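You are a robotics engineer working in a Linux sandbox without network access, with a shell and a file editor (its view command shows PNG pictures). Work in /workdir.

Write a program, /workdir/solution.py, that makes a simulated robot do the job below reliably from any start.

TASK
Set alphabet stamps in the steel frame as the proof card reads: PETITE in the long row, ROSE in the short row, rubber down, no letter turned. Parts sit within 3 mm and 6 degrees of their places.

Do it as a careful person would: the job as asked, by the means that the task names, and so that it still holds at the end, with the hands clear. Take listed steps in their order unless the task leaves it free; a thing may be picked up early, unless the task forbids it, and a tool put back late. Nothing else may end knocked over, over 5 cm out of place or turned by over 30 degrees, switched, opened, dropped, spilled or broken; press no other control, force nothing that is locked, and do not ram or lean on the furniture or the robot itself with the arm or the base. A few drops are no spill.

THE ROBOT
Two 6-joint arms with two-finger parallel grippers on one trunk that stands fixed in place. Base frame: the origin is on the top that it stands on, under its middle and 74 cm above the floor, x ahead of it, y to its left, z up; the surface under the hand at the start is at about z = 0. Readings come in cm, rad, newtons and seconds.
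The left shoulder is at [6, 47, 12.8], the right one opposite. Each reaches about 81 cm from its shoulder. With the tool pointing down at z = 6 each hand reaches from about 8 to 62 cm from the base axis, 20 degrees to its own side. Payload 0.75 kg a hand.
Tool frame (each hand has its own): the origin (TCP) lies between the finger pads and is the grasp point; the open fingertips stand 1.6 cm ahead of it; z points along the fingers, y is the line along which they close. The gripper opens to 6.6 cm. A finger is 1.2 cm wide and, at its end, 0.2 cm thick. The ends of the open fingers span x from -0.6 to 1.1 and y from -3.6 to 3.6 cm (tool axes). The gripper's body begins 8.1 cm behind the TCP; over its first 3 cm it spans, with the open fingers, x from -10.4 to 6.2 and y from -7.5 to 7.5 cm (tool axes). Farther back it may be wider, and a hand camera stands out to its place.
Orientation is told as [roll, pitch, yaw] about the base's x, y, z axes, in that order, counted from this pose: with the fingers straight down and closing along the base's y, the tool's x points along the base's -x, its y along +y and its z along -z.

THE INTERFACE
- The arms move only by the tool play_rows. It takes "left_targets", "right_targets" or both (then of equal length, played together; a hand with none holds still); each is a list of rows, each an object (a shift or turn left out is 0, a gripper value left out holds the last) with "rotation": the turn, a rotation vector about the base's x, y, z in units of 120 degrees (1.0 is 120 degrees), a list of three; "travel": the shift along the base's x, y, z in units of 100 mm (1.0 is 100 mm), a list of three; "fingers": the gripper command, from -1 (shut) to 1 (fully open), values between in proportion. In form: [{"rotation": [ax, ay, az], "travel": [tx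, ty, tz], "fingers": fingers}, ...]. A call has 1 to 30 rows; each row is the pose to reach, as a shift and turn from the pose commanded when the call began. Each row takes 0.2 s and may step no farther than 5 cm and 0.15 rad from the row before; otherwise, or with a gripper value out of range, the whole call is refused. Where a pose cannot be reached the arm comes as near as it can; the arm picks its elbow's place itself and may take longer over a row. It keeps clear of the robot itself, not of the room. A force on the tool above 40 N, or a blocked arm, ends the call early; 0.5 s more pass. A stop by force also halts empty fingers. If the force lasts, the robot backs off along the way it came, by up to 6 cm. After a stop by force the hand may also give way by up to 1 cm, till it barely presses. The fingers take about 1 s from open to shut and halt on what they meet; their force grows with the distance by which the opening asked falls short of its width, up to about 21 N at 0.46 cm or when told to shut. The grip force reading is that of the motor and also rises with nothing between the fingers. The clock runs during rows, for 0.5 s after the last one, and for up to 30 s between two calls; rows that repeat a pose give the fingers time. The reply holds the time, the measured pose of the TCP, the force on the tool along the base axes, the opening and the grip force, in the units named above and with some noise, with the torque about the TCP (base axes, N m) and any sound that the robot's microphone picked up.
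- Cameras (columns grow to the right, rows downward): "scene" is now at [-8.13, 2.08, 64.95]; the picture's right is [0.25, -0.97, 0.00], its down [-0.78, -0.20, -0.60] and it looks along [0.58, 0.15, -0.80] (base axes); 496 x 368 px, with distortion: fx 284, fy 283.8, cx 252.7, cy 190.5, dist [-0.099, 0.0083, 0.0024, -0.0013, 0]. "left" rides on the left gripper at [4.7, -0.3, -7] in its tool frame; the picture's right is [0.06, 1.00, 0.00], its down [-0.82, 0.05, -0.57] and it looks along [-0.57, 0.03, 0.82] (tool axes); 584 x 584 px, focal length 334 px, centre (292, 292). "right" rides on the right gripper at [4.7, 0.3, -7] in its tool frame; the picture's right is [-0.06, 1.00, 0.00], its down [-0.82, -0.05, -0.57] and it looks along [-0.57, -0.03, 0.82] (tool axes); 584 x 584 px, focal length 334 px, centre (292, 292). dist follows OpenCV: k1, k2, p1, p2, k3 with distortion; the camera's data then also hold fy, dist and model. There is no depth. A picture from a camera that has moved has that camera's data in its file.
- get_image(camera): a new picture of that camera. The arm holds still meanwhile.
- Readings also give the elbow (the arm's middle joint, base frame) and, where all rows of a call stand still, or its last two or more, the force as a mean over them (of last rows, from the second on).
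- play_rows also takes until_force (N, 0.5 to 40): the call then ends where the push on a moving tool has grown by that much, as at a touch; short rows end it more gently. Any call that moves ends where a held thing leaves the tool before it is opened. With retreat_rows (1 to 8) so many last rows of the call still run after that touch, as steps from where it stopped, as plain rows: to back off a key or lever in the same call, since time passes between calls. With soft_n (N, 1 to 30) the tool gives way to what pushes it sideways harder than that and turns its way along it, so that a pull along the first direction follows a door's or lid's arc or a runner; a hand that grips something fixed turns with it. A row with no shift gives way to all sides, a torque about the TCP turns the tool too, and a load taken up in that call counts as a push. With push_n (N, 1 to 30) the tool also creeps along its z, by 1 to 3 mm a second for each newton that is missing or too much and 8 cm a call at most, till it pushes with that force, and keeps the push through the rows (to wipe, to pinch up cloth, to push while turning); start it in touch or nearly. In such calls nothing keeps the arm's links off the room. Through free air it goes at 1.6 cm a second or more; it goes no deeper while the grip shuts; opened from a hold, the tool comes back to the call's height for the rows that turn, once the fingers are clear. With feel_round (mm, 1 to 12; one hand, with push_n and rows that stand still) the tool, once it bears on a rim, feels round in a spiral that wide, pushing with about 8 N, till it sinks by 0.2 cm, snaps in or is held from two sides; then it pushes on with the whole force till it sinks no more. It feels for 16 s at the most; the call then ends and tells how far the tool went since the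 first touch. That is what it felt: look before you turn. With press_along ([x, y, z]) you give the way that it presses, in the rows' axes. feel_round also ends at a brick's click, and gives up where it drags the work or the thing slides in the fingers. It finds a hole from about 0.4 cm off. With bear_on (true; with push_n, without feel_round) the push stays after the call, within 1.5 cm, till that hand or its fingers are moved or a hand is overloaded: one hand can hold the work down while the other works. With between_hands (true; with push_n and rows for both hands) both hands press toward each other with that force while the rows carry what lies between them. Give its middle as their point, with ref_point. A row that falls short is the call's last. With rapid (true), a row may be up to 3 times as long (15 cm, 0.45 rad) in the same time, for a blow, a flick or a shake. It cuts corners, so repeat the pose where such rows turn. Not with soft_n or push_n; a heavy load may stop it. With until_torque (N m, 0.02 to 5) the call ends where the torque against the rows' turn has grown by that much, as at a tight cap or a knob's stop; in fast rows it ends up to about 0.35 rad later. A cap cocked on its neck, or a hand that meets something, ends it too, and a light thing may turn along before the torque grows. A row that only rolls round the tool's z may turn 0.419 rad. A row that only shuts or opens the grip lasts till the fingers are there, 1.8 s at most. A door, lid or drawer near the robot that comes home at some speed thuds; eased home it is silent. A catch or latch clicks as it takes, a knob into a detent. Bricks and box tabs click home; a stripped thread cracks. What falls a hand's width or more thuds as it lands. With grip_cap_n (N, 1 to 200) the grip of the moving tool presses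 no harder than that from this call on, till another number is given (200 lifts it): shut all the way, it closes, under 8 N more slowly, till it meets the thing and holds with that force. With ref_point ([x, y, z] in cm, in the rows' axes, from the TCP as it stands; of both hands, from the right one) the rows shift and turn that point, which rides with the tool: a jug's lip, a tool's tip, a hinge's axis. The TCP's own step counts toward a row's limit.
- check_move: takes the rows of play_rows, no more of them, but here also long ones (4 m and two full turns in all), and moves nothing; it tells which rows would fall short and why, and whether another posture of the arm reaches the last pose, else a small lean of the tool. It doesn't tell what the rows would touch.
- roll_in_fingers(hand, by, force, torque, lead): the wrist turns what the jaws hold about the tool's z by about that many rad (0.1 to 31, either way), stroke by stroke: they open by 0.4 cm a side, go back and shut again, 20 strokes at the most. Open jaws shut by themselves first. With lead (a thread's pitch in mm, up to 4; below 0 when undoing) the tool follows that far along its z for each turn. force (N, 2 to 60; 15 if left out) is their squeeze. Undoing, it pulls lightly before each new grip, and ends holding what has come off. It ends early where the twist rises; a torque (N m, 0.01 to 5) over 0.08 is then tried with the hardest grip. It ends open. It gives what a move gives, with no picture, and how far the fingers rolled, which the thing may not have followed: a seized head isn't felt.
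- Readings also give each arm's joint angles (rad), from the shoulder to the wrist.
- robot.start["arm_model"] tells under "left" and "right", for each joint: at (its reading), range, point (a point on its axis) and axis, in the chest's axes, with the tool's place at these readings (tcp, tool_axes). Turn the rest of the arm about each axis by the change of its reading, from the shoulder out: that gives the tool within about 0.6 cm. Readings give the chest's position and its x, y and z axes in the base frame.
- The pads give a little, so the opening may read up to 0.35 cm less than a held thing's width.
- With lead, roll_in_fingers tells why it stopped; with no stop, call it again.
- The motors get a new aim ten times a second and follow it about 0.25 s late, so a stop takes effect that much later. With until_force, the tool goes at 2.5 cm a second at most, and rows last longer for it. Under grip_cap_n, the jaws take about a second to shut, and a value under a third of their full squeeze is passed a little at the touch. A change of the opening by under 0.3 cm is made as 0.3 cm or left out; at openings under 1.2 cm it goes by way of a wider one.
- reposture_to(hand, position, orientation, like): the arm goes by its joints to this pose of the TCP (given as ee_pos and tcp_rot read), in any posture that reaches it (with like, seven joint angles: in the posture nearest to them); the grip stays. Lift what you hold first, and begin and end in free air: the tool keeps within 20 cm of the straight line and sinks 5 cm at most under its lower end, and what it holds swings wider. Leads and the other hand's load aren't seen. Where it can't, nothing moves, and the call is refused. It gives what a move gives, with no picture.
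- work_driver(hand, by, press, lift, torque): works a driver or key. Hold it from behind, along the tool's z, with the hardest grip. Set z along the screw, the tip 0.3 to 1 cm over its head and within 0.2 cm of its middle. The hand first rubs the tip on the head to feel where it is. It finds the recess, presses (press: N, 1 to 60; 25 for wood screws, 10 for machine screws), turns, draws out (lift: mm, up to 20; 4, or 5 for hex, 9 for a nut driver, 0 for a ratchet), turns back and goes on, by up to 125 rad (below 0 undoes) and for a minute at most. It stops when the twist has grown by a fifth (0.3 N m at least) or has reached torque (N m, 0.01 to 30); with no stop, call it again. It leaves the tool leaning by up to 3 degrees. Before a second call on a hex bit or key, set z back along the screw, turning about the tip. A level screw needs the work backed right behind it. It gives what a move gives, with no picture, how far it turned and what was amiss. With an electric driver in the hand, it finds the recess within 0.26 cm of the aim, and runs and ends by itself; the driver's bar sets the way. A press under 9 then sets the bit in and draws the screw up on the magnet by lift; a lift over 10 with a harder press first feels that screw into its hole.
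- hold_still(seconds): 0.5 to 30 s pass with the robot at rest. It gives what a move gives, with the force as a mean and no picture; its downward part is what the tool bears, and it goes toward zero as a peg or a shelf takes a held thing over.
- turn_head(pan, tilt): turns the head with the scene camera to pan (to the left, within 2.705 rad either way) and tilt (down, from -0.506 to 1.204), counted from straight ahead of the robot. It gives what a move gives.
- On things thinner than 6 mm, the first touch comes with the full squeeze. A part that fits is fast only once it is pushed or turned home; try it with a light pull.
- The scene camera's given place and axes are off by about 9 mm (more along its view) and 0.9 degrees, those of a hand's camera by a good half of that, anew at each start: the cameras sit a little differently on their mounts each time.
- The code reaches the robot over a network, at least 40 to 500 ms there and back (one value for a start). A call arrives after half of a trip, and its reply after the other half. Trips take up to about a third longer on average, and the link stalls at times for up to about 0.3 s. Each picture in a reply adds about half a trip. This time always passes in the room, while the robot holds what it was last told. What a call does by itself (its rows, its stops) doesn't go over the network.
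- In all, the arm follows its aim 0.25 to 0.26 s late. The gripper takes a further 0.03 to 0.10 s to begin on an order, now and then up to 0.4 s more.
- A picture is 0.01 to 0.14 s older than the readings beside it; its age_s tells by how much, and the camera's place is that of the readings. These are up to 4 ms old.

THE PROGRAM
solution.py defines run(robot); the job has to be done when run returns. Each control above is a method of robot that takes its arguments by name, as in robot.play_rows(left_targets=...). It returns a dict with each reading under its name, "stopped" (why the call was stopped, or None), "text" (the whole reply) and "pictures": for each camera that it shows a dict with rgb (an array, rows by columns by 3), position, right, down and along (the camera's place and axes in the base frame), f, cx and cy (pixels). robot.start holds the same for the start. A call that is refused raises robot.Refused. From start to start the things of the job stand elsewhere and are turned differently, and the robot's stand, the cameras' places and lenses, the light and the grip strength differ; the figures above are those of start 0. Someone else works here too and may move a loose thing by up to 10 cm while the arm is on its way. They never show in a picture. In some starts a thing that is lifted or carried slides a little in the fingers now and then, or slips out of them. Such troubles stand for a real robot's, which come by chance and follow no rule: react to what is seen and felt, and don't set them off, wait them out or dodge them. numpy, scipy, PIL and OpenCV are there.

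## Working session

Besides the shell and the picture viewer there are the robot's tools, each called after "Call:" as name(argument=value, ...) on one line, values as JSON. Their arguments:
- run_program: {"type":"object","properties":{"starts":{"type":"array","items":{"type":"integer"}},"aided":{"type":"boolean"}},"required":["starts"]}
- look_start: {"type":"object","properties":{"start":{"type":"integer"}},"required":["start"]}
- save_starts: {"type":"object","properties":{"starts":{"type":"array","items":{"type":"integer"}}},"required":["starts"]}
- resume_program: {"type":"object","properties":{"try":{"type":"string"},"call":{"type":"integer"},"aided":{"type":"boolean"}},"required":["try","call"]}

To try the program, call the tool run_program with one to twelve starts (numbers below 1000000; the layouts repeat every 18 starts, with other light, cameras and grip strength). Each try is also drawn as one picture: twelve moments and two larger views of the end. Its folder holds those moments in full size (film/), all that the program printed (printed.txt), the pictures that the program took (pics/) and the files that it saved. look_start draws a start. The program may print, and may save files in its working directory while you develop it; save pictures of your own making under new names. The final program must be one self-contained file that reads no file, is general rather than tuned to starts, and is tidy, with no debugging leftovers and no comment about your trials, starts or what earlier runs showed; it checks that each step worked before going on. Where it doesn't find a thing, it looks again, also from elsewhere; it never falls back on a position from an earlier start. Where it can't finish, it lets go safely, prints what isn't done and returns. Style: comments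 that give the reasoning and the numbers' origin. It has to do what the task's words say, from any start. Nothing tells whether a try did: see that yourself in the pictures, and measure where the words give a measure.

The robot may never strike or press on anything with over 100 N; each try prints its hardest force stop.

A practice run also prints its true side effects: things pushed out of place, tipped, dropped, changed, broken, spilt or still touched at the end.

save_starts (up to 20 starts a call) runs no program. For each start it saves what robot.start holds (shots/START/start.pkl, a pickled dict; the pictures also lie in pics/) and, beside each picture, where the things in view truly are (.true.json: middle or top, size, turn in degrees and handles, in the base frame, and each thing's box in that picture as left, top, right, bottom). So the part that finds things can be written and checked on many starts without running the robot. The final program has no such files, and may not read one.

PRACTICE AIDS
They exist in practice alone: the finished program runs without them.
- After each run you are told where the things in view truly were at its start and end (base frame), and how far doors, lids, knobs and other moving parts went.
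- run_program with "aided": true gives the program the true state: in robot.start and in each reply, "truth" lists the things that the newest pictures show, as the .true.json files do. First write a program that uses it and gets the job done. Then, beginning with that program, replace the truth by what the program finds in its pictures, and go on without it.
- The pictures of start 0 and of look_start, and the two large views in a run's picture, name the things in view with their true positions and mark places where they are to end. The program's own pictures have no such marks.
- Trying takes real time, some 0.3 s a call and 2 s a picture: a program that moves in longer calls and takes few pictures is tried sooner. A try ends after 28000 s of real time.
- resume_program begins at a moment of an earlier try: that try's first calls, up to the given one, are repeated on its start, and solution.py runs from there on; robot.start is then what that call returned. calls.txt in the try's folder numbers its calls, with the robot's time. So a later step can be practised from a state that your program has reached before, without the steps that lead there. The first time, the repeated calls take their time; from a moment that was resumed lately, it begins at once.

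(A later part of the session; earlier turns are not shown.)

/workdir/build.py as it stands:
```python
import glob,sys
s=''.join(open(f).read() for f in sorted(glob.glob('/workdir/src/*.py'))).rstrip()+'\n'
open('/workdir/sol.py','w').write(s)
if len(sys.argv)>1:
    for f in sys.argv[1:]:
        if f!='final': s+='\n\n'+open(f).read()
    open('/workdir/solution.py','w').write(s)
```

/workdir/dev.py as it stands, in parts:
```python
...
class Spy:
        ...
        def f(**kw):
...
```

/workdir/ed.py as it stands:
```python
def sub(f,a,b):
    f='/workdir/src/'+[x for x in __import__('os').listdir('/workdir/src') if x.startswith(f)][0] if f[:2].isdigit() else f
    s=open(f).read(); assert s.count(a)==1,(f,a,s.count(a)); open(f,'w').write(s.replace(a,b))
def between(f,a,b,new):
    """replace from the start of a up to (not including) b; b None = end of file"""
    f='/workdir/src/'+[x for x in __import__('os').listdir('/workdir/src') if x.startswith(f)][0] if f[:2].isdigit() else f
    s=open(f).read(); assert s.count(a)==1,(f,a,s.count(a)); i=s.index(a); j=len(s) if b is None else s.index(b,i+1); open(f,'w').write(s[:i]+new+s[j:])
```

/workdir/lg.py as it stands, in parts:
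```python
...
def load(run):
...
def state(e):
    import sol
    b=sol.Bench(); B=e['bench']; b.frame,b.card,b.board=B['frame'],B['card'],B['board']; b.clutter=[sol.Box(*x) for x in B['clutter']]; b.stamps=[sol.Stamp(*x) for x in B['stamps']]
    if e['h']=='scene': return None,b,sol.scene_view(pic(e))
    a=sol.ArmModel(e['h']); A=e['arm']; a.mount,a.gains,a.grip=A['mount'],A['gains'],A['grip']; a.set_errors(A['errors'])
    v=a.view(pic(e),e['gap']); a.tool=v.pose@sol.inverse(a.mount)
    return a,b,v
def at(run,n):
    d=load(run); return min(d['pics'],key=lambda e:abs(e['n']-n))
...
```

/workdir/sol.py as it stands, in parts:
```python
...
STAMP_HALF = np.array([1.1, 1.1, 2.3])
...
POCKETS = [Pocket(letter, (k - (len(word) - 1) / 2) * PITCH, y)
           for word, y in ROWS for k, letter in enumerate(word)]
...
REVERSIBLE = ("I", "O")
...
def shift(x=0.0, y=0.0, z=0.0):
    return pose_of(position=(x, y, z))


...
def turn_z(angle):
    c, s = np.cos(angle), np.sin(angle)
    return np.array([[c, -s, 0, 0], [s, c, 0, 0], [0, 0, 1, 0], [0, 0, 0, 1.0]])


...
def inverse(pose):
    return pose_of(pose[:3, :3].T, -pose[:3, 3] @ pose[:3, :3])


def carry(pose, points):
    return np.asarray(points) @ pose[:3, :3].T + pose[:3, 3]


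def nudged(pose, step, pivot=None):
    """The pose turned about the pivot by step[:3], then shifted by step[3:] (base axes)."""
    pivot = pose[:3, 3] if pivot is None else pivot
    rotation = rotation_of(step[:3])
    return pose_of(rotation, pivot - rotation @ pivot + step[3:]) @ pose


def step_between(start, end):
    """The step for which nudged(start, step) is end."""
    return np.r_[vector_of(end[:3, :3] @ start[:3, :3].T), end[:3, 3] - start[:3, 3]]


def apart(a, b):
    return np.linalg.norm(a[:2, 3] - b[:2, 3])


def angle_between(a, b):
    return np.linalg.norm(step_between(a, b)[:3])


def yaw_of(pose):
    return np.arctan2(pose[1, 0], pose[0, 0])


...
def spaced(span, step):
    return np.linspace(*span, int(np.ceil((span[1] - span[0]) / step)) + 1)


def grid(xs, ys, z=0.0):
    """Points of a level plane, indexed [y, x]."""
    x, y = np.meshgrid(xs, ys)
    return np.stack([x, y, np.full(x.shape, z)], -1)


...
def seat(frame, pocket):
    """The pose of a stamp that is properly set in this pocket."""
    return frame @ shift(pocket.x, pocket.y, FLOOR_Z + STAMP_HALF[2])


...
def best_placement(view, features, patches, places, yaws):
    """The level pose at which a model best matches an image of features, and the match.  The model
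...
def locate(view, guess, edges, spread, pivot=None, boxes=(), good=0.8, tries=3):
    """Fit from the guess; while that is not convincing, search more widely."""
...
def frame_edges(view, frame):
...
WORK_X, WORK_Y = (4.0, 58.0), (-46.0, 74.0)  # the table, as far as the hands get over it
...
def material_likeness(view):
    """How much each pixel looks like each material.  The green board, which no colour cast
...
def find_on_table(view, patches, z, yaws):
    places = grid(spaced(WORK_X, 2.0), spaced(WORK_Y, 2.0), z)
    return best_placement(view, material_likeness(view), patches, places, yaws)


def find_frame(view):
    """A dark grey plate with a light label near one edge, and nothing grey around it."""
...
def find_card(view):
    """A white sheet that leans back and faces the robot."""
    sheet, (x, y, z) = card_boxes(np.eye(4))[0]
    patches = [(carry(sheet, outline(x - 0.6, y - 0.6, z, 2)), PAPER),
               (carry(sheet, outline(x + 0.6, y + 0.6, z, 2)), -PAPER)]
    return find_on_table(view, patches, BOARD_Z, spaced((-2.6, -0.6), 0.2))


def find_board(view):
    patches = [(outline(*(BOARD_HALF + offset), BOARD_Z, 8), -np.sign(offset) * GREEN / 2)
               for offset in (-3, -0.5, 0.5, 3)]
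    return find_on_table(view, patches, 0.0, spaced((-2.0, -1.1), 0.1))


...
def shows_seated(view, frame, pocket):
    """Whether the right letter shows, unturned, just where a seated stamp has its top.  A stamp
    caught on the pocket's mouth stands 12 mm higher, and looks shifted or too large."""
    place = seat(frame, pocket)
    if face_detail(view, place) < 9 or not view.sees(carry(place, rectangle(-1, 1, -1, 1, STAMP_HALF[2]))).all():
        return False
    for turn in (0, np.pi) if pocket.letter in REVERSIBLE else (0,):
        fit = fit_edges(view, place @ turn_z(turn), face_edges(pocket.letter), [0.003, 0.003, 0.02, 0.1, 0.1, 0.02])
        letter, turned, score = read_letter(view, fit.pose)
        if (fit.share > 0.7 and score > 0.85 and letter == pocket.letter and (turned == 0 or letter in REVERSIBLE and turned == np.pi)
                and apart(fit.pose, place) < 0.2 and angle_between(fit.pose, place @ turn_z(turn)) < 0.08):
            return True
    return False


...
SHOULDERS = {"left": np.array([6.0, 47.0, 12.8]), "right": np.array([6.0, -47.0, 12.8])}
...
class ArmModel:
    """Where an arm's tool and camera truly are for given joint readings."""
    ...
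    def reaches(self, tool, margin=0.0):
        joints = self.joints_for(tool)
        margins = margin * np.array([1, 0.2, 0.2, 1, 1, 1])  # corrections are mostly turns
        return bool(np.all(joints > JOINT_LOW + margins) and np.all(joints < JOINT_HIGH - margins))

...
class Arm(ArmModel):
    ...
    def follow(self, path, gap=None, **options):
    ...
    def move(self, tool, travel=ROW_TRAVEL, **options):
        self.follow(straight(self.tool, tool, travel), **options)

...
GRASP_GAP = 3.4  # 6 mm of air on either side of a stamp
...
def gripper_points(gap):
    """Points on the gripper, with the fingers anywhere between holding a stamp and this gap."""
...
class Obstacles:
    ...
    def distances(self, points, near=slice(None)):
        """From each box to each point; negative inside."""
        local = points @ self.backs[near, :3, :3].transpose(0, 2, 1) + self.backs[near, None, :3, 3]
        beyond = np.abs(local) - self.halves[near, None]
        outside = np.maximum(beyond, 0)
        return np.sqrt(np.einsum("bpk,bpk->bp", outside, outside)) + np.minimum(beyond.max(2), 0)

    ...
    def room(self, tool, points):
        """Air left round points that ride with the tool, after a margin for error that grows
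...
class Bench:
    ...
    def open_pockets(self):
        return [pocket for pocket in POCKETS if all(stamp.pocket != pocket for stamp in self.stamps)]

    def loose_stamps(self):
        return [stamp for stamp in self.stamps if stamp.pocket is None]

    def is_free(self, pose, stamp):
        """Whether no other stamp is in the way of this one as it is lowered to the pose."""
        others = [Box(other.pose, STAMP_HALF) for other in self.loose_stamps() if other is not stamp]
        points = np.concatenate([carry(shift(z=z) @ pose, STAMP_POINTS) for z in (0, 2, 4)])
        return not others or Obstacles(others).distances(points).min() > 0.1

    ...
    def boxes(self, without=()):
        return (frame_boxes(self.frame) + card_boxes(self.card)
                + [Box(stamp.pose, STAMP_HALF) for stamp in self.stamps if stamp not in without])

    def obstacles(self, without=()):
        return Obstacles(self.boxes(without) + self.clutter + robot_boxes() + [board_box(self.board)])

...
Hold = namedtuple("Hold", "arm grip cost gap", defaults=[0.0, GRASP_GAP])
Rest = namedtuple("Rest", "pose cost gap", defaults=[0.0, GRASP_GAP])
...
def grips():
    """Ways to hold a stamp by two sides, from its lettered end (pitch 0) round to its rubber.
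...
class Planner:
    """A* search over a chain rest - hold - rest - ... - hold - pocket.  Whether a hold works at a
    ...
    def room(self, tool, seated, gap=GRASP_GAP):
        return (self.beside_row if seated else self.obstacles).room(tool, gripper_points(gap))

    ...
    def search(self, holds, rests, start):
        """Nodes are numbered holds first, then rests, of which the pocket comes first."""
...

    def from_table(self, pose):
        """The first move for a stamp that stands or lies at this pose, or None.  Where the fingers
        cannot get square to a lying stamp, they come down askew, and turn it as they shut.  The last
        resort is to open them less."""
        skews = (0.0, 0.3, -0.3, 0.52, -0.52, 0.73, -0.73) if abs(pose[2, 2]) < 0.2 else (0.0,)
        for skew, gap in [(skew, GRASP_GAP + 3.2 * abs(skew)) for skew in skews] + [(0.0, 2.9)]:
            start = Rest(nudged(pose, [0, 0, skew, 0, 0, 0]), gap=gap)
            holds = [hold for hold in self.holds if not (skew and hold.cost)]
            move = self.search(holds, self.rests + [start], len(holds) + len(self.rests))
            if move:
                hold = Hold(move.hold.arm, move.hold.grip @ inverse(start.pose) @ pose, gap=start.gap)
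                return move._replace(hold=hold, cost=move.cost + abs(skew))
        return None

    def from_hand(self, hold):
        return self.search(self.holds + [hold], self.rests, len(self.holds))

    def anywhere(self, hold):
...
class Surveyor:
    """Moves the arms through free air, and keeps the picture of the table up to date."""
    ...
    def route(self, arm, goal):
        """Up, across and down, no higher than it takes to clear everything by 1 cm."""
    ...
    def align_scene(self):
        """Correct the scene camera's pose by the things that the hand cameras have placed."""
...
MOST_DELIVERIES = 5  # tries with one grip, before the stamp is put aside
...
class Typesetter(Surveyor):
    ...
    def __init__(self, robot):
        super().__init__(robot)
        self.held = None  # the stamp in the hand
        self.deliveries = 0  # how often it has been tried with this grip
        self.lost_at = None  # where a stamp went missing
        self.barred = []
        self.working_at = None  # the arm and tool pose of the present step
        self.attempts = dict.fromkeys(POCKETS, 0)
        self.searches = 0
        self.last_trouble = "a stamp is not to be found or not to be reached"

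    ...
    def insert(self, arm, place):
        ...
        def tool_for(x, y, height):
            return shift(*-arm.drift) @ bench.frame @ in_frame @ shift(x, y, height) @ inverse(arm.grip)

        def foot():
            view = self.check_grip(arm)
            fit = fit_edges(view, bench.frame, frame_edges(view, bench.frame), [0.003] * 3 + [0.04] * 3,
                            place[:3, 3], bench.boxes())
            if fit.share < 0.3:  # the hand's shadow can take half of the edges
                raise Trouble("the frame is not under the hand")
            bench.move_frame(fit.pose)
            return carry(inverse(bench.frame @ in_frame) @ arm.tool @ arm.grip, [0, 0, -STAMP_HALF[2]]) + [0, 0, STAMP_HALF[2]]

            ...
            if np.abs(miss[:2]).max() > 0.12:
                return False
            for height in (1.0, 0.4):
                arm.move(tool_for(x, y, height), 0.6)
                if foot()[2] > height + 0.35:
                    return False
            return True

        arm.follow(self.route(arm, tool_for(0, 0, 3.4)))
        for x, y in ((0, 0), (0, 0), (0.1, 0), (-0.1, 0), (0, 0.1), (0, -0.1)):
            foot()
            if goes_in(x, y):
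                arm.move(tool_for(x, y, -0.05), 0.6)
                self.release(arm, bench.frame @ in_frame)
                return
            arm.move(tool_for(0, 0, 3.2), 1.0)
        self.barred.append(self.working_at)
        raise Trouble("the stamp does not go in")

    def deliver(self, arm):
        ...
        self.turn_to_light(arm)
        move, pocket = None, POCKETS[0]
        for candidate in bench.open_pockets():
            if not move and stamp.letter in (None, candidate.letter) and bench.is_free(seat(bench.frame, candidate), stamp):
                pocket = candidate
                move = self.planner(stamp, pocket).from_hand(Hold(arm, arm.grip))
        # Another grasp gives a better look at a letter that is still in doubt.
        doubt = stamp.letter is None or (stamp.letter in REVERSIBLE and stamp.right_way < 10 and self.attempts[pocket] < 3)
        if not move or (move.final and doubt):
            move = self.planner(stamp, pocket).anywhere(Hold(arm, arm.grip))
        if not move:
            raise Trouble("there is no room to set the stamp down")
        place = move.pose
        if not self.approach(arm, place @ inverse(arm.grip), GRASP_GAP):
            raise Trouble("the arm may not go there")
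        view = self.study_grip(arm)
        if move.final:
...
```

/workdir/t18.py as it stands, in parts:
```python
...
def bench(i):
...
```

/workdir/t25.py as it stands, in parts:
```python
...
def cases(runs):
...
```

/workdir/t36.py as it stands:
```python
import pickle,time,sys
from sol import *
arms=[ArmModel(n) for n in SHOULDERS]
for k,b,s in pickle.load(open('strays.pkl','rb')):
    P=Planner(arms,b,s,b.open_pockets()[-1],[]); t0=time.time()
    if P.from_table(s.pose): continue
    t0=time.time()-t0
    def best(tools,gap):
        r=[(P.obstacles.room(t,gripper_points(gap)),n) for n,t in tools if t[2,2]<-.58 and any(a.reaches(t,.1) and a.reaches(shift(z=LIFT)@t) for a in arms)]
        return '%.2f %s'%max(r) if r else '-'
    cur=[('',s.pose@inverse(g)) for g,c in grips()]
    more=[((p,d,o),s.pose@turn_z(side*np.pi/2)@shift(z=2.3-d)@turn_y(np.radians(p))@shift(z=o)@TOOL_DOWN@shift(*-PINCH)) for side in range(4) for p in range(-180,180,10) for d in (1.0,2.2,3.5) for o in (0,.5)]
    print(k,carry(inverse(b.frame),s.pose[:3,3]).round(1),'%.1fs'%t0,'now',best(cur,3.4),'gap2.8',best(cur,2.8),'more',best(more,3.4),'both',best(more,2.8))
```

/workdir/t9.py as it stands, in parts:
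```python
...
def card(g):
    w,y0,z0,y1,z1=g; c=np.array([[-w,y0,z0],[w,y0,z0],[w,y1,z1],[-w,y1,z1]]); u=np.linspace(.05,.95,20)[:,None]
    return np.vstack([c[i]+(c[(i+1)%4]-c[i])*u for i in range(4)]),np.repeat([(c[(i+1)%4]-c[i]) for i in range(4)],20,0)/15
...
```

```bash
cd /workdir && export OMP_NUM_THREADS=1 OPENBLAS_NUM_THREADS=1; sed -n '/^730 /,/^1100 /p' runs/022_start66/log.txt | grep -v "foot" | sed -E "s/Trouble //; s/', '/>/g" | cut -c1-130 | head -48; python3 - <<'EOF'
import lg,glob
from sol import *
for run in ('022_start71','022_start66','021_start49','019_start49'):
    d=lg.load(run)
    for e in [e for e in d['pics'] if e['h']=='scene'][:7]:
        a,b,v=lg.state(e); r=[f(v) for f in (find_frame,find_card,find_board)]
        print(run,e['n'],[round(float(s),2) for p,s in r],r[0][0][:2,3].round(1),round(np.degrees(yaw_of(r[0][0]))))
EOF
```

```text
730   grip [ 0.17 -0.19  0.23] [-0.01 -0.09 -0.  ] 2.06 O odds 48
730 INSERT O left [-1.3 -2.3] turn 0 cam +1
735   grip [-1.25  0.27 -0.3 ] [-1.14  0.38 -2.36] 2.1 O odds 58
739   grip [ 0.05 -2.    0.21] [-0.33 -0.03 -0.76] 2.1 O odds 68
739 INSERT O left [-1.3 -2.3] turn 0 cam +1
744   grip [-1.5  -4.18  0.12] [-1.49  0.3  -1.79] 2.1 O odds 78
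748   grip [0.74 0.02 0.25] [ 0.07 -0.22 -0.4 ] 2.1 O odds 88
748 INSERT O left [-1.3 -2.3] turn 0 cam +1
753   grip [-1.57 -5.53 -0.37] [-1.3   0.21 -3.09] 2.1 O odds 98
757   grip [ 1.16 -0.15  0.51] [-0.01 -0.26 -0.2 ] 2.1 O odds 108
757 INSERT O left [-1.3 -2.3] turn 0 cam +1
762   grip [-1.85 -6.04 -0.34] [-0.75  0.24 -2.93] 2.13 O odds 118
766   grip [ 0.9   2.54 -0.33] [ 1.63  0.02 -0.98] 2.1 O odds 128
766 INSERT O left [-1.3 -2.3] turn 0 cam +1
773   release [ 0.1 -0.   0.1] [-0.07 -0.58 -1.97]
778   UPDATE gone ['O(13.8,20.1,2.6|179|15)'] new ['O(15.1,20.1,2.0|-179|1)']
778 TROUBLE a stamp has gone missing ['put_aside>lower>release>lose']
778 SEARCH_NEAR [13.8  20.06  2.56]
787   UPDATE gone [] new ['E(43.9,-12.4,2.8|12|1)']
805 PICK O(14.9,20.1,2.3|-179|0) left gap 3.4 pitch 0 lean 0
814   grip [-0.22 -0.2  -0.49] [0.48 0.16 0.19] 2.06 O odds 15
818   grip [ 0.2  -0.67  0.17] [ 0.64 -0.16 -1.14] 2.06 O odds 25
818 INSERT O left [-1.3 -2.3] turn 0 cam +1
824   grip [-1.19 -1.61  0.52] [-0.69  0.05 -2.55] 2.1 O odds 35
828   grip [-0.17  0.15 -0.21] [ 0.11  0.07 -0.07] 2.1 O odds 45
828 INSERT O left [-1.3 -2.3] turn 0 cam +1
834   grip [-0.92 -2.7   0.32] [-0.95 -0.13 -3.68] 2.1 O odds 55
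839   grip [ 0.95 57.74 -0.46] [1.65 0.12 0.22] 2.1 O odds 55
839 TROUBLE the planned place no longer fits ['deliver']
840   grip [-0.27 -5.51 -0.25] [ 1.64 -0.34 -3.06] 2.1 O odds 55
844   grip [ -0.37 -51.76   0.35] [-3.79  0.22  3.44] 2.1 O odds 61
844 TROUBLE the planned place no longer fits ['deliver']
845   grip [-0.03  0.06  0.07] [-0.04 -0.01  0.06] 2.1 O odds 66
849   grip [ 0.56 -0.45 -0.12] [ 0.44 -0.26 -0.45] 2.1 O odds 74
849 SETDOWN [14.  22.   2.3] lean 5
852   release [ 0.  -0.   0.3] [ 0.46 -1.58 -0.47]
857   left O(14.2,21.8,2.2|0|0) off [ 1.64 -2.02 -0.56] LOOSE
860 PICK O(14.2,21.8,2.2|0|0) left gap 3.4 pitch 0 lean 0
869   grip [ 0.36  0.5  -0.07] [-1.18  0.07  0.89] 2.06 O odds 97
874   grip [-0.03 -0.47 -0.21] [ 0.51 -0.11 -0.96] 2.06 O odds 107
874 INSERT O left [-1.3 -2.3] turn 0 cam +1
880   grip [-1.19 -2.61  0.4 ] [-0.7   0.06 -2.78] 2.06 O odds 117
884   grip [-0.06 -0.16  0.1 ] [ 0.15  0.01 -0.28] 2.06 O odds 127
884 INSERT O left [-1.3 -2.3] turn 0 cam +1
890   grip [-2.04 -4.24 -0.41] [ 0.27  0.41 -3.92] 2.1 O odds 137
895   grip [ 0.99 -1.31  0.09] [-1.22 -0.3   1.01] 2.1 O odds 143
895 SETDOWN [14.  18.   2.3] lean 8
898   release [ 0.  -0.3 -0.1] [ 0.11 -0.79 -1.03]
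022_start71 10 [1.06, 0.83, 0.54] [28.4 16.1] -89
022_start71 69 [1.06, 0.83, 0.54] [28.4 16.1] -89
022_start71 71 [1.06, 0.83, 0.53] [28.4 16.1] -90
022_start71 656 [0.81, 0.79, 0.62] [28.3 16. ] -89
022_start71 658 [0.58, 0.79, 0.63] [24.3 15.7] 91
022_start71 660 [0.85, 0.8, 0.6] [27.8 16.4] -89
022_start71 662 [0.84, 0.8, 0.62] [28.3 16.1] -89
022_start66 10 [1.1, 0.82, 0.5] [29.8 16.3] -91
022_start66 75 [1.1, 0.82, 0.5] [29.8 16.3] -91
022_start66 77 [1.09, 0.82, 0.5] [29.8 16.3] -91
021_start49 10 [1.1, 0.78, 0.56] [27.7  5.6] -4
021_start49 78 [1.1, 0.78, 0.55] [27.7  5.6] -4
021_start49 80 [1.11, 0.78, 0.55] [27.7  5.6] -4
019_start49 10 [1.1, 0.78, 0.56] [27.7  5.6] -3
019_start49 78 [1.09, 0.78, 0.56] [27.7  5.6] -4
019_start49 80 [1.1, 0.79, 0.56] [27.7  5.6] -4
019_start49 1025 [0.78, 0.77, 0.59] [27.7  5.8] -4
019_start49 1036 [0.77, 0.77, 0.59] [27.7  5.8] -4
019_start49 1047 [0.78, 0.77, 0.59] [27.7  5.8] -4
019_start49 1077 [0.77, 0.77, 0.59] [27.7  5.8] -4
```

```bash
cd /workdir && export OMP_NUM_THREADS=1 OPENBLAS_NUM_THREADS=1 && cat > t39.py <<'EOF'
import lg,glob,sys
from sol import *
def err(e):
    a,b,v=lg.state(e); S=Surveyor.__new__(Surveyor); S.bench=b; S.scene_error=np.eye(4); S.scene=lambda:v; S.align_scene(); return S.scene_error
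if __name__=='__main__':
  for run in sys.argv[1:]:
    d=lg.load(run); P=[e for e in d['pics'] if e['h']=='scene']; E=err(P[1]); print(run,step_between(np.eye(4),E).round(3))
    for e in P[2:7]:
        a,b,v=lg.state(e); v.pose=v.pose@E; r=[f(v) for f in (find_frame,find_card,find_board)]
        print('  ',e['n'],[round(float(s),2) for p,s in r],r[0][0][:2,3].round(1),round(np.degrees(yaw_of(r[0][0]))),b.frame[:2,3].round(1))
EOF
python3 t39.py 022_start71 019_start49; sed -n '/^652 /,/^660 /p' runs/022_start71/calls.txt | cut -c1-150
```

```text
022_start71 [ 0.021  0.002  0.013 -0.82   0.813  0.247]
   71 [1.01, 0.83, 0.57] [29.4 17.1] -90 [29.4 17.1]
   656 [0.51, 0.79, 0.67] [28.  13.6] -179 [29.4 17.1]
   658 [0.46, 0.79, 0.67] [ 33.  -44.1] 101 [29.4 17.1]
   660 [0.5, 0.81, 0.64] [28.  13.7] -179 [29.4 17.1]
   662 [0.51, 0.79, 0.67] [28.  13.6] -179 [29.4 17.1]
019_start49 [-0.003  0.016  0.     0.345 -1.151 -0.229]
   80 [1.08, 0.77, 0.56] [28.9  4.2] -4 [28.7  4.4]
   1025 [0.75, 0.77, 0.61] [29.   4.4] 176 [28.7  4.5]
   1036 [0.74, 0.76, 0.6] [29.   4.4] 176 [28.7  4.5]
   1047 [0.74, 0.76, 0.61] [28.9  4.4] 176 [28.7  4.5]
   1077 [0.74, 0.76, 0.6] [28.9  4.4] 176 [28.7  4.5]
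652 729.7 s get_image
653 731.3 s turn_head
654 731.5 s check_move
655 737.0 s play_rows
656 737.1 s get_image
657 739.3 s turn_head
658 739.5 s get_image
659 741.8 s turn_head
660 741.9 s get_image
```

```bash
cd /workdir && export OMP_NUM_THREADS=1 OPENBLAS_NUM_THREADS=1 && cat > t40.py <<'EOF'
import lg,glob,sys,time,sol
from sol import *
r=np.random.default_rng(0); cases=[]
for run in ('022_start71','019_start49'):
    d=lg.load(run); P=[e for e in d['pics'] if e['h']=='scene']; cases+=[('full',e) for e in P[3:6]]*3
for f in sorted(glob.glob('runs/01[78]_*/log.txt')):
    d=lg.load(f.split('/')[1]); cases.append(('empty',[e for e in d['pics'] if e['h']=='scene'][2]))
for step in (2.0,1.0):
    sol.find_on_table=lambda view,patches,z,yaws:best_placement(view,material_likeness(view),patches,grid(spaced(WORK_X,step),spaced(WORK_Y,step),z),yaws)
    r=np.random.default_rng(0); out={'full':[],'empty':[]}; t=time.time()
    for k,e in cases:
        a,b,v=lg.state(e); v.pose=shift(*r.uniform(-1,1,2))@v.pose; p,s=find_frame(v); out[k].append('%.2f%s'%(s,'' if apart(p,b.frame)<3.5 and abs(np.sin(angle_between(p,b.frame)))<.1 else '!'))
    print(step,(time.time()-t)/len(cases)); [print(k,' '.join(x)) for k,x in out.items()]
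t=time.time(); find_card(v); find_board(v); print(time.time()-t)
EOF
python3 t40.py
```

```text
2.0 0.2654963355315359
full 0.58! 0.82 0.57! 0.59! 0.50! 0.57! 0.49! 0.46! 0.57! 0.77 0.77 0.77 0.78 0.76 0.78 0.78 0.77 0.77
empty 0.94 0.89 1.09 1.02 1.00 1.10 1.04 1.04 1.10 1.03 1.03 1.07 1.05 1.06 1.02 1.02 1.15 1.10 1.14 1.05
1.0 0.7724494055697793
full 0.82 0.82 0.86 0.82 0.82 0.85 0.83 0.82 0.85 0.77 0.77 0.78 0.77 0.76 0.78 0.77 0.77 0.77
empty 0.94 0.89 1.09 1.02 1.01 1.10 1.05 1.04 1.11 1.03 1.03 1.07 1.05 1.06 1.02 1.02 1.15 1.11 1.14 1.05
0.8780868053436279
```

```bash
cd /workdir && export OMP_NUM_THREADS=1 OPENBLAS_NUM_THREADS=1 && python3 - <<'EOF'
from ed import *
sub('45','places = grid(spaced(WORK_X, 2.0), spaced(WORK_Y, 2.0), z)','places = grid(spaced(WORK_X, 1.0), spaced(WORK_Y, 1.0), z)')
f='/workdir/src/95_job.py'; s=open(f).read().replace('lost_at','search_at'); open(f,'w').write(s)
sub('95','# where a stamp went missing','# where a stamp went missing, or may lie in the way')
sub('95','''                self.search_at, self.deliveries = place[:3, 3], MOST_DELIVERIES
''','''                self.search_at = place[:3, 3]
''')
sub('95','''        arm.follow(self.route(arm, tool_for(0, 0, 3.4)))
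''','''        if self.deliveries > 1:  # should this try fail as well, the pocket gets a closer look
            self.search_at = place[:3, 3]
        arm.follow(self.route(arm, tool_for(0, 0, 3.4)))
''')
sub('95','''                arm.move(tool_for(x, y, -0.05), 0.6)
''','''                arm.move(tool_for(x, y, -0.05), 0.6)
                self.search_at = None
''')
sub('95','if not move or (move.final and doubt):','if not move or (move.final and (doubt or self.search_at is not None)):')
EOF
python3 build.py; cat src/75_room.py; python3 - <<'EOF'
import lg
from sol import *
e=lg.at('022_start71',656); a,b,v=lg.state(e)
for s in b.stamps:
    for p in POCKETS:
        if np.linalg.norm((s.pose-seat(b.frame,p))[:3,3])<.05: s.pocket=p
s=next(s for s in b.loose_stamps() if s.letter=='T'); print(s.pose.round(2),b.card[:3,3],np.degrees(yaw_of(b.card)))
arms=[ArmModel(n) for n in SHOULDERS]
P=Planner(arms,b,s,b.open_pockets()[0],[]); boxes=b.boxes([s])
R=[]
for g,c in grips():
    t=s.pose@inverse(g)
    if t[2,2]<-.47 and any(a.reaches(t,.1) for a in arms):
        pts=gripper_points(2.9); rooms=[Obstacles([x]).room(t,pts) for x in boxes]; k=int(np.argmin(rooms))
        j=np.argmin(Obstacles([boxes[k]]).distances(carry(t,pts))[0])
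        R.append((round(P.obstacles.room(t,pts),2),round(np.degrees(np.arccos(-g[2,2]))),c,k,pts[j].round(1)))
for r in sorted(R,key=lambda r:-r[0])[:6]: print(r)
EOF
```

```text
# ---------------------------------------------------------------------------------------------
# Room for the gripper
# ---------------------------------------------------------------------------------------------

GRASP_GAP = 3.4  # 6 mm of air on either side of a stamp

# The gripper behind the fingers, as (x, y, z) ranges in the tool frame: rail, camera, bracket, motor.
GRIPPER_BLOCKS = (((-3.3, 2.7), (-7.5, 7.5), (-10.0, -7.3)), ((4.0, 6.2), (-1.0, 1.0), (-9.3, -7.0)),
                  ((-11.3, -4.5), (-2.5, 2.5), (-13.7, -9.6)), ((-3.8, 2.0), (-3.0, 3.0), (-22.0, -12.0)))


def block_points(spans, step):
    """Points on the surface of a block."""
    points = np.array(list(product(*(spaced(span, step) for span in spans))))
    return points[((points == points[0]) | (points == points[-1])).any(1)]


STAMP_POINTS = block_points(np.c_[-STAMP_HALF, STAMP_HALF], 1.2)


@lru_cache(None)
def gripper_points(gap):
    """Points on the gripper, with the fingers anywhere between holding a stamp and this gap."""
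    parts = [block_points(spans, 2.3) for spans in GRIPPER_BLOCKS]
    for back in (0, 0.6, 1.2, 1.9, 2.7, 3.6, 4.7, 5.9, 7.4):  # from the fingertips
        x0, x1, y0, y1 = (np.interp(back, (0, 3.6, 5.9), sizes) for sizes in
                          ((-0.2, -1.9, -2.8), (0.9, 1.6, 2.8), (0, 0.35, 0.55), (0.2, 2.0, 2.7)))
        slab = grid(spaced((x0, x1), 1.5), spaced((STAMP_HALF[1] + y0, gap / 2 + y1), 1.5), PINCH[2] - back)
        parts += [slab.reshape(-1, 3) * [1, side, 1] for side in (-1, 1)]
    return np.concatenate(parts)


def octagon(x, y, radius, height):
    return [Box(shift(x, y, height / 2) @ turn_z(k * np.pi / 4), np.array([radius, 0.414 * radius, height / 2]))
            for k in range(4)]


def robot_boxes():
    """The head's pole and foot, and each arm's plate and turret, as the scene camera shows them."""
    boxes = [Box(shift(-4, 0, 30), np.array([6.0, 2.5, 30.0])), *octagon(0, 0, 5.5, 4)]
    for x, y, _ in SHOULDERS.values():
        boxes += octagon(x, y, 10.0, 1.5) + octagon(x, y, 7.5, 8) + octagon(x, y, 6.0, 17)
    return boxes


class Obstacles:
    def __init__(self, boxes):
        self.backs = np.array([inverse(box.pose) for box in boxes])
        self.halves = np.array([box.half for box in boxes])

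    def distances(self, points, near=slice(None)):
        """From each box to each point; negative inside."""
        local = points @ self.backs[near, :3, :3].transpose(0, 2, 1) + self.backs[near, None, :3, 3]
        beyond = np.abs(local) - self.halves[near, None]
        outside = np.maximum(beyond, 0)
        return np.sqrt(np.einsum("bpk,bpk->bp", outside, outside)) + np.minimum(beyond.max(2), 0)

    def distance(self, pose):
        """From the pose's origin to the nearest box."""
        return self.distances(pose[None, :3, 3]).min()

    def room(self, tool, points):
        """Air left round points that ride with the tool, after a margin for error that grows
        with their distance from the fingertips.  More than 2 cm counts as 2."""
        levers = np.linalg.norm(points - PINCH, axis=1)
        points = carry(tool, points)
        near = self.distances(points[::12]).min(1) < 7
        air = np.minimum(self.distances(points, near).min(0, initial=9), points[:, 2])
        return min(2.0, (air - 0.15 - 0.04 * levers).min())


def moving_points(arm):
    """Points on the gripper and on what it holds."""
    if arm.grip is None:
        return gripper_points(FULL_GAP)
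    return np.r_[gripper_points(GRASP_GAP), carry(arm.grip, STAMP_POINTS)]


[[-0.99  0.    0.16 38.99]
 [-0.16  0.   -0.99 10.18]
 [-0.   -1.   -0.    1.73]
 [ 0.    0.    0.    1.  ]] [45.07 16.95  0.6 ] -89.95437383553924
(np.float64(-0.07), 110, 1.5, 3, array([ 2.7,  7.5, -7.3]))
(np.float64(-0.12), 110, 1.5, 3, array([-3.3, -7.5, -7.3]))
(np.float64(-0.28), 110, 0.5, 3, array([ 2.7,  7.5, -7.3]))
(np.float64(-0.33), 110, 0.5, 3, array([-3.3, -7.5, -7.3]))
(np.float64(-0.44), 110, 0.0, 3, array([ 2.7,  7.5, -7.3]))
(np.float64(-0.49), 110, 0.0, 3, array([-3.3, -7.5, -7.3]))
```

```bash
cd /workdir && export OMP_NUM_THREADS=1 OPENBLAS_NUM_THREADS=1 && python3 - <<'EOF'
from ed import *
between('85','''    def from_table(self, pose):''','''    def from_hand''','''    def from_table(self, pose):
        """The first move for a stamp that stands or lies at this pose, or None.  Where the fingers
        cannot get square to a lying stamp, they come down askew, and turn it as they shut.  The last
        resort is to open them less, and to tip the hand by 7 degrees, which swings its rail by 1 cm."""
        skews = (0.0, 0.3, -0.3, 0.52, -0.52, 0.73, -0.73) if abs(pose[2, 2]) < 0.2 else (0.0,)
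        tries = [([0, 0, skew], GRASP_GAP + 3.2 * abs(skew)) for skew in skews] + [([0, 0, 0], TIGHT_GAP)]
        tries += [(tip * axis, TIGHT_GAP) for axis in pose[:3, :3].T if abs(axis[2]) < 0.5 for tip in (0.12, -0.12)]
        for turn, gap in tries:
            start, askew = Rest(nudged(pose, np.r_[turn, 0, 0, 0]), gap=gap), np.linalg.norm(turn)
            holds = [hold for hold in self.holds if askew < 0.2 or not hold.cost]
            move = self.search(holds, self.rests + [start], len(holds) + len(self.rests))
            if move:
                hold = Hold(move.hold.arm, move.hold.grip @ inverse(start.pose) @ pose, gap=gap)
                return move._replace(hold=hold, cost=move.cost + askew)
        return None

''')
sub('75','GRASP_GAP = 3.4  # 6 mm of air on either side of a stamp','GRASP_GAP, TIGHT_GAP = 3.4, 2.9  # 6 and 3.5 mm of air on either side of a stamp')
EOF
python3 build.py; python3 - <<'EOF'
import lg,time
from sol import *
e=lg.at('022_start71',656); a,b,v=lg.state(e)
for s in b.stamps:
    for p in POCKETS:
        if np.linalg.norm((s.pose-seat(b.frame,p))[:3,3])<.05: s.pocket=p
s=next(s for s in b.loose_stamps() if s.letter=='T')
arms=[ArmModel(n) for n in SHOULDERS]; t=time.time()
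m=Planner(arms,b,s,b.open_pockets()[0],[]).from_table(s.pose); print(m.hold.arm.name,m.hold.gap,m.hold.grip.round(2),m.cost,time.time()-t)
EOF
python3 t36.py; cat src/70_motion.py
```

```text
left 2.9 [[-0.    0.    1.    0.25]
 [ 0.99  0.12 -0.    0.  ]
 [-0.12  0.99 -0.    1.6 ]
 [ 0.    0.    0.    1.  ]] 10.840653589600322 1.774763584136963
24 [14.4  0.3  1.2] 0.3s now -0.26  gap2.8 -0.24  more -0.20 (-120, 3.5, 0.5) both -0.18 (-120, 3.5, 0.5)
31 [1.1 0.6 2.7] 0.3s now -0.77  gap2.8 -0.55  more -0.70 (90, 3.5, 0.5) both -0.48 (90, 3.5, 0.5)
35 [1.2 2.9 6.3] 8.1s now 1.11  gap2.8 1.12  more 1.11 (-80, 3.5, 0.5) both 1.12 (80, 3.5, 0.5)
36 [-8.7 -2.3  1.9] 7.0s now 1.19  gap2.8 1.29  more 1.30 (90, 1.0, 0.5) both 1.39 (90, 1.0, 0.5)
# ---------------------------------------------------------------------------------------------
# Moving an arm
# ---------------------------------------------------------------------------------------------

JOINT_SIGNS = {"left": np.array([-1, 1, 1, -1, 1, -1]), "right": np.ones(6)}  # the left is mirrored
ROW_TRAVEL, ROW_TURN = 4.0, 0.115  # of 5 cm and 0.15 rad; the rest is for friction and sag
ROWS_PER_CALL = 24  # keeps the turn of a call under half a circle
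# How far each joint stays behind its aim, measured as aim minus reading after free moves.
FRICTION = np.array([4.0, 9.5, 6.8, 2.0, 2.7, 4.5]) / 1000


class Trouble(Exception):
    """A step did not work."""


def sag(joints):
    upper, fore = np.sin(joints[1] + 0.197), np.sin(joints[1] + joints[2])
    return np.array([0, 0.017 * upper + 0.0095 * fore, 0.0115 * fore, 0, 0, 0])


def sampled(curve, travel):
    """Poses along a curve (a function of 0 to 1), a row apart, with a short last step to settle."""
    probes = [curve(s) for s in np.linspace(0, 1, 7)]
    rates = 6 * np.array([step_between(a, b) for a, b in zip(probes, probes[1:])])
    count = 1 + int(max(np.linalg.norm(rates[:, :3], axis=1).max() / ROW_TURN,
                        np.linalg.norm(rates[:, 3:], axis=1).max() / travel))
    return [curve(s / count) for s in [*range(1, count), count - 0.2, count]]


def straight(start, end, travel=ROW_TRAVEL):
    step = step_between(start, end)
    return sampled(lambda s: nudged(start, s * step), travel) if np.abs(step).max() > 1e-6 else []


class Arm(ArmModel):
    """Moves the true tool to given poses, by aiming beyond them against sag and friction."""

    def __init__(self, robot, name):
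        super().__init__(name)
        self.robot = robot
        self.aim = None  # the pose last commanded, from which rows count
        self.grip = None  # the pose in the tool frame of the stamp that it holds
        self.drift = np.zeros(3)  # how far a slow descent over the frame still ends off its goal
        self.note(robot.start)

    def note(self, reply):
        angles = np.delete(reply[self.name + "_joint angles"], 2)  # the third is a dummy
        self.joints = angles * JOINT_SIGNS[self.name]
        self.gap = reply[self.name + "_finger_gap"]

    @property
    def tool(self):
        return self.tool_at(self.joints)

    def aim_for(self, joints, lead=0.0):
        return shift(*self.shoulder) @ forward(joints - sag(joints) + lead * FRICTION)

    def play(self, rows, **options):
        reply = self.robot.play_rows(**{self.name + "_targets": rows}, **options)
        self.note(reply)
        return reply["stopped"] or ("the arm fell short" if "short by" in reply["text"] else None)

    def take_aim(self, rise, joints=None):
        """The aim is unknown at first and after a halt: rise into free air and set it anew, there
        or at the given joint angles."""
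        count = 1 + int(rise / 2)
        self.aim = None
        self.play([{"travel": [0, 0, rise / 10 * (k + 1) / count]} for k in range(count)])
        aim = self.aim_for(self.joints if joints is None else joints)
        turn = (aim @ TOOL_DOWN.T)[:3, :3]
        angles = [np.arctan2(turn[2, 1], turn[2, 2]), -np.arcsin(turn[2, 0]), yaw_of(turn)]
        like = np.insert((self.joints if joints is None else joints) * JOINT_SIGNS[self.name], 2, 0.0)
        self.note(self.robot.reposture_to(hand=self.name, position=aim[:3, 3].tolist(),
                                          orientation=[float(a) for a in angles], like=like.tolist()))
        self.aim = aim

    def rows_for(self, aims, gap):
        rows, turn = [], np.zeros(3)
        for aim in aims:
            step = step_between(self.aim, aim)
            turn = min(step[:3], step[:3] - 2 * np.pi * unit(step[:3]),  # go on past half a circle
                       key=lambda vector: np.linalg.norm(vector - turn))
            rows.append({"rotation": (turn / np.radians(120)).tolist(), "travel": (step[3:] / 10).tolist()})
        if gap is not None:
            rows[0]["fingers"] = 2 * gap / FULL_GAP - 1
        return rows

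    def allows(self, path, gap=None):
        """Whether the robot, which keeps a wide berth round its own parts, would follow this path."""
        poses = path[::-(1 + len(path) // ROWS_PER_CALL)][::-1]
        rows = self.rows_for([self.aim_for(self.joints_for(pose)) for pose in poses], gap)
        return "short" not in self.robot.check_move(**{self.name + "_targets": rows})["text"]

    def follow(self, path, gap=None, **options):
        course = np.array([self.joints] + [self.joints_for(tool) for tool in path])
        leads = np.clip(np.diff(course, axis=0) / 0.0005, -1, 1)  # a joint that stays gets no lead
        leads[-1] = leads[-2]
        aims, last = [], self.aim
        for joints, lead in zip(course[1:], leads):
            step = step_between(last, self.aim_for(joints, lead))
            parts = 1 + int(max(np.linalg.norm(step[:3]) / 0.145, np.linalg.norm(step[3:]) / 4.9))
            aims += [nudged(last, step * (k + 1) / parts) for k in range(parts)]
            last = aims[-1]
        for first in range(0, len(aims), ROWS_PER_CALL):
            part = aims[first:first + ROWS_PER_CALL]
            reason = self.play(self.rows_for(part, gap), **options)
            self.aim = None if reason else part[-1]
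            if reason:
                raise Trouble(reason)

    def move(self, tool, travel=ROW_TRAVEL, **options):
        self.follow(straight(self.tool, tool, travel), **options)

    def swing(self, start, end, travel=ROW_TRAVEL):
        """A path along which all joints turn evenly, so that none meets its limit on the way."""
        first, last = self.joints_for(start), self.joints_for(end)

        def curve(s):
            tool = self.tool_at(first + s * (last - first))
            tool[2, 3] = max(tool[2, 3], min(start[2, 3], end[2, 3]))
            return tool

        return sampled(curve, travel)

    def raised(self, tool, height):
        """The pose lifted to at least this height, and drawn in as far as the reach then demands."""
        tool = shift(z=max(0.0, height - tool[2, 3])) @ tool
        for _ in range(15):
            if self.joints_for(tool)[2] < JOINT_LOW[2]:
                tool = shift(*unit(self.shoulder[:2] - tool[:2, 3])) @ tool
        return tool

    def viewing_pose(self, target, distance, spin, sway=0.0):
        """A pose that has the target in the part of the picture that the fingers leave free.
        The camera is over the target, or looks outward to it as far as the reach demands."""
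        azimuth = np.arctan2(*(target - self.shoulder)[1::-1])
        sight = turn_y(0.25) @ shift(*-self.mount[:3, 3])  # that part lies 0.25 rad off the tool's axis
        for lean in np.arange(0, 1.2, 0.1):
            tool = (shift(*target) @ turn_z(azimuth) @ turn_y(-lean) @ turn_x(sway) @ shift(z=distance)
                    @ TOOL_DOWN @ turn_z(spin) @ sight)
            if self.reaches(tool):
                break
        return self.raised(tool, 20)

    def set_gap(self, gap):
        self.play([{"fingers": 2 * gap / FULL_GAP - 1}])

    def picture(self):
        picture = self.robot.get_image(camera=self.name)["pictures"][self.name]
        self.joints = self.joints_of_picture(picture)
        return picture

    def look(self):
        return self.view(self.picture(), self.gap)
```

```bash
cd /workdir && python3 build.py && awk 'length>120 {print FILENAME": "FNR": "$0}' src/*.py | sed 's#src/##; s/_[a-z]*.py//' | cut -c1-200; python3 -m pyflakes sol.py 2>&1 | head; wc sol.py
```

```text
50: 178:         if (fit.share > 0.7 and score > 0.85 and letter == pocket.letter and (turned == 0 or letter in REVERSIBLE and turned == np.pi)
80: 104:         fit = locate(view, self.frame, frame_edges(view, self.frame), [0.005] * 3 + [0.15] * 3, boxes=self.boxes(), tries=1)
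85: 66:         self.beside_row = bench.obstacles([stamp] + [other for other in bench.stamps if other.pocket and other.pocket.y == pocket.y])
95: 132:             if self.held.letter not in REVERSIBLE or self.held.right_way > 12 or abs(arm.grip[1, 1]) < 0.9 or arm.grip[2, 2] > -0.8:
95: 204:             return carry(inverse(bench.frame @ in_frame) @ arm.tool @ arm.grip, [0, 0, -STAMP_HALF[2]]) + [0, 0, STAMP_HALF[2]]
95: 244:             if not move and stamp.letter in (None, candidate.letter) and bench.is_free(seat(bench.frame, candidate), stamp):
95: 248:         doubt = stamp.letter is None or (stamp.letter in REVERSIBLE and stamp.right_way < 10 and self.attempts[pocket] < 3)
python3.13: No module named pyflakes
  2255  13911 115332 sol.py
```

```bash
cd /workdir && python3 - <<'EOF'
from ed import *
between('50','''        if (fit.share > 0.7 and score > 0.85 and letter == pocket.letter''','''            return True''','''        unturned = turned == 0 or (letter in REVERSIBLE and turned == np.pi)
        if (fit.share > 0.7 and score > 0.85 and letter == pocket.letter and unturned
                and apart(fit.pose, place) < 0.2 and angle_between(fit.pose, place @ turn_z(turn)) < 0.08):
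''')
sub('80','''        fit = locate(view, self.frame, frame_edges(view, self.frame), [0.005] * 3 + [0.15] * 3, boxes=self.boxes(), tries=1)
''','''        fit = locate(view, self.frame, frame_edges(view, self.frame), [0.005] * 3 + [0.15] * 3,
                     boxes=self.boxes(), tries=1)
''')
sub('85','''        self.beside_row = bench.obstacles([stamp] + [other for other in bench.stamps if other.pocket and other.pocket.y == pocket.y])
''','''        row = [other for other in bench.stamps if other.pocket and other.pocket.y == pocket.y]
        self.beside_row = bench.obstacles([stamp] + row)
''')
sub('95','''            if self.held.letter not in REVERSIBLE or self.held.right_way > 12 or abs(arm.grip[1, 1]) < 0.9 or arm.grip[2, 2] > -0.8:
''','''            telling = abs(arm.grip[1, 1]) > 0.9 and arm.grip[2, 2] < -0.8  # top and foot are seen alike
            if self.held.letter not in REVERSIBLE or self.held.right_way > 12 or not telling:
''')
sub('95','''            return carry(inverse(bench.frame @ in_frame) @ arm.tool @ arm.grip, [0, 0, -STAMP_HALF[2]]) + [0, 0, STAMP_HALF[2]]
''','''            sole = np.array([0, 0, -STAMP_HALF[2]])
            return carry(inverse(bench.frame @ in_frame) @ arm.tool @ arm.grip, sole) - sole
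''')
sub('95','''        def foot():
''','''        def foot():  # where a new picture shows the rubber, counted from its place in the pocket
''')
sub('95','''            if not move and stamp.letter in (None, candidate.letter) and bench.is_free(seat(bench.frame, candidate), stamp):
''','''            if (not move and stamp.letter in (None, candidate.letter)
                    and bench.is_free(seat(bench.frame, candidate), stamp)):
''')
sub('95','''        doubt = stamp.letter is None or (stamp.letter in REVERSIBLE and stamp.right_way < 10 and self.attempts[pocket] < 3)
''','''        doubt = stamp.letter is None or (stamp.letter in REVERSIBLE and stamp.right_way < 10
                                         and self.attempts[pocket] < 3)
''')
EOF
python3 - <<'EOF'
# unused names
import ast,re,subprocess
subprocess.run(['python3','build.py'])
s=open('sol.py').read(); t=ast.parse(s)
names=[n.name for n in ast.walk(t) if isinstance(n,(ast.FunctionDef,ast.ClassDef))]
for n in t.body:
    if isinstance(n,ast.Assign): names+=[x.id for g in n.targets for x in ast.walk(g) if isinstance(x,ast.Name)]
    if isinstance(n,(ast.Import,ast.ImportFrom)): names+=[a.asname or a.name for a in n.names]
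print([n for n in set(names) if len(re.findall(r'\b'+n+r'\b',s))<2])
for f in ast.walk(t):
    if isinstance(f,ast.FunctionDef):
        st={x.id for x in ast.walk(f) if isinstance(x,ast.Name) and isinstance(x.ctx,ast.Store)}|{a.arg for a in f.args.args}; ld={x.id for x in ast.walk(f) if isinstance(x,ast.Name) and isinstance(x.ctx,ast.Load)}
        if st-ld-{'_','self'}: print(f.name,st-ld-{'_','self'})
EOF
grep -n "options\|until_force" sol.py | cut -c1-120; python3 build.py dev.py
```

```text
[]
1162:    def play(self, rows, **options):
1163:        reply = self.robot.play_rows(**{self.name + "_targets": rows}, **options)
1198:    def follow(self, path, gap=None, **options):
1210:            reason = self.play(self.rows_for(part, gap), **options)
1215:    def move(self, tool, travel=ROW_TRAVEL, **options):
1216:        self.follow(straight(self.tool, tool, travel), **options)
```

```bash
cd /workdir && sed -i 's/, \*\*options//' src/70_motion.py && python3 build.py dev.py && python3 -c "import ast;ast.parse(open('solution.py').read())"
```

```text
(no output)
```

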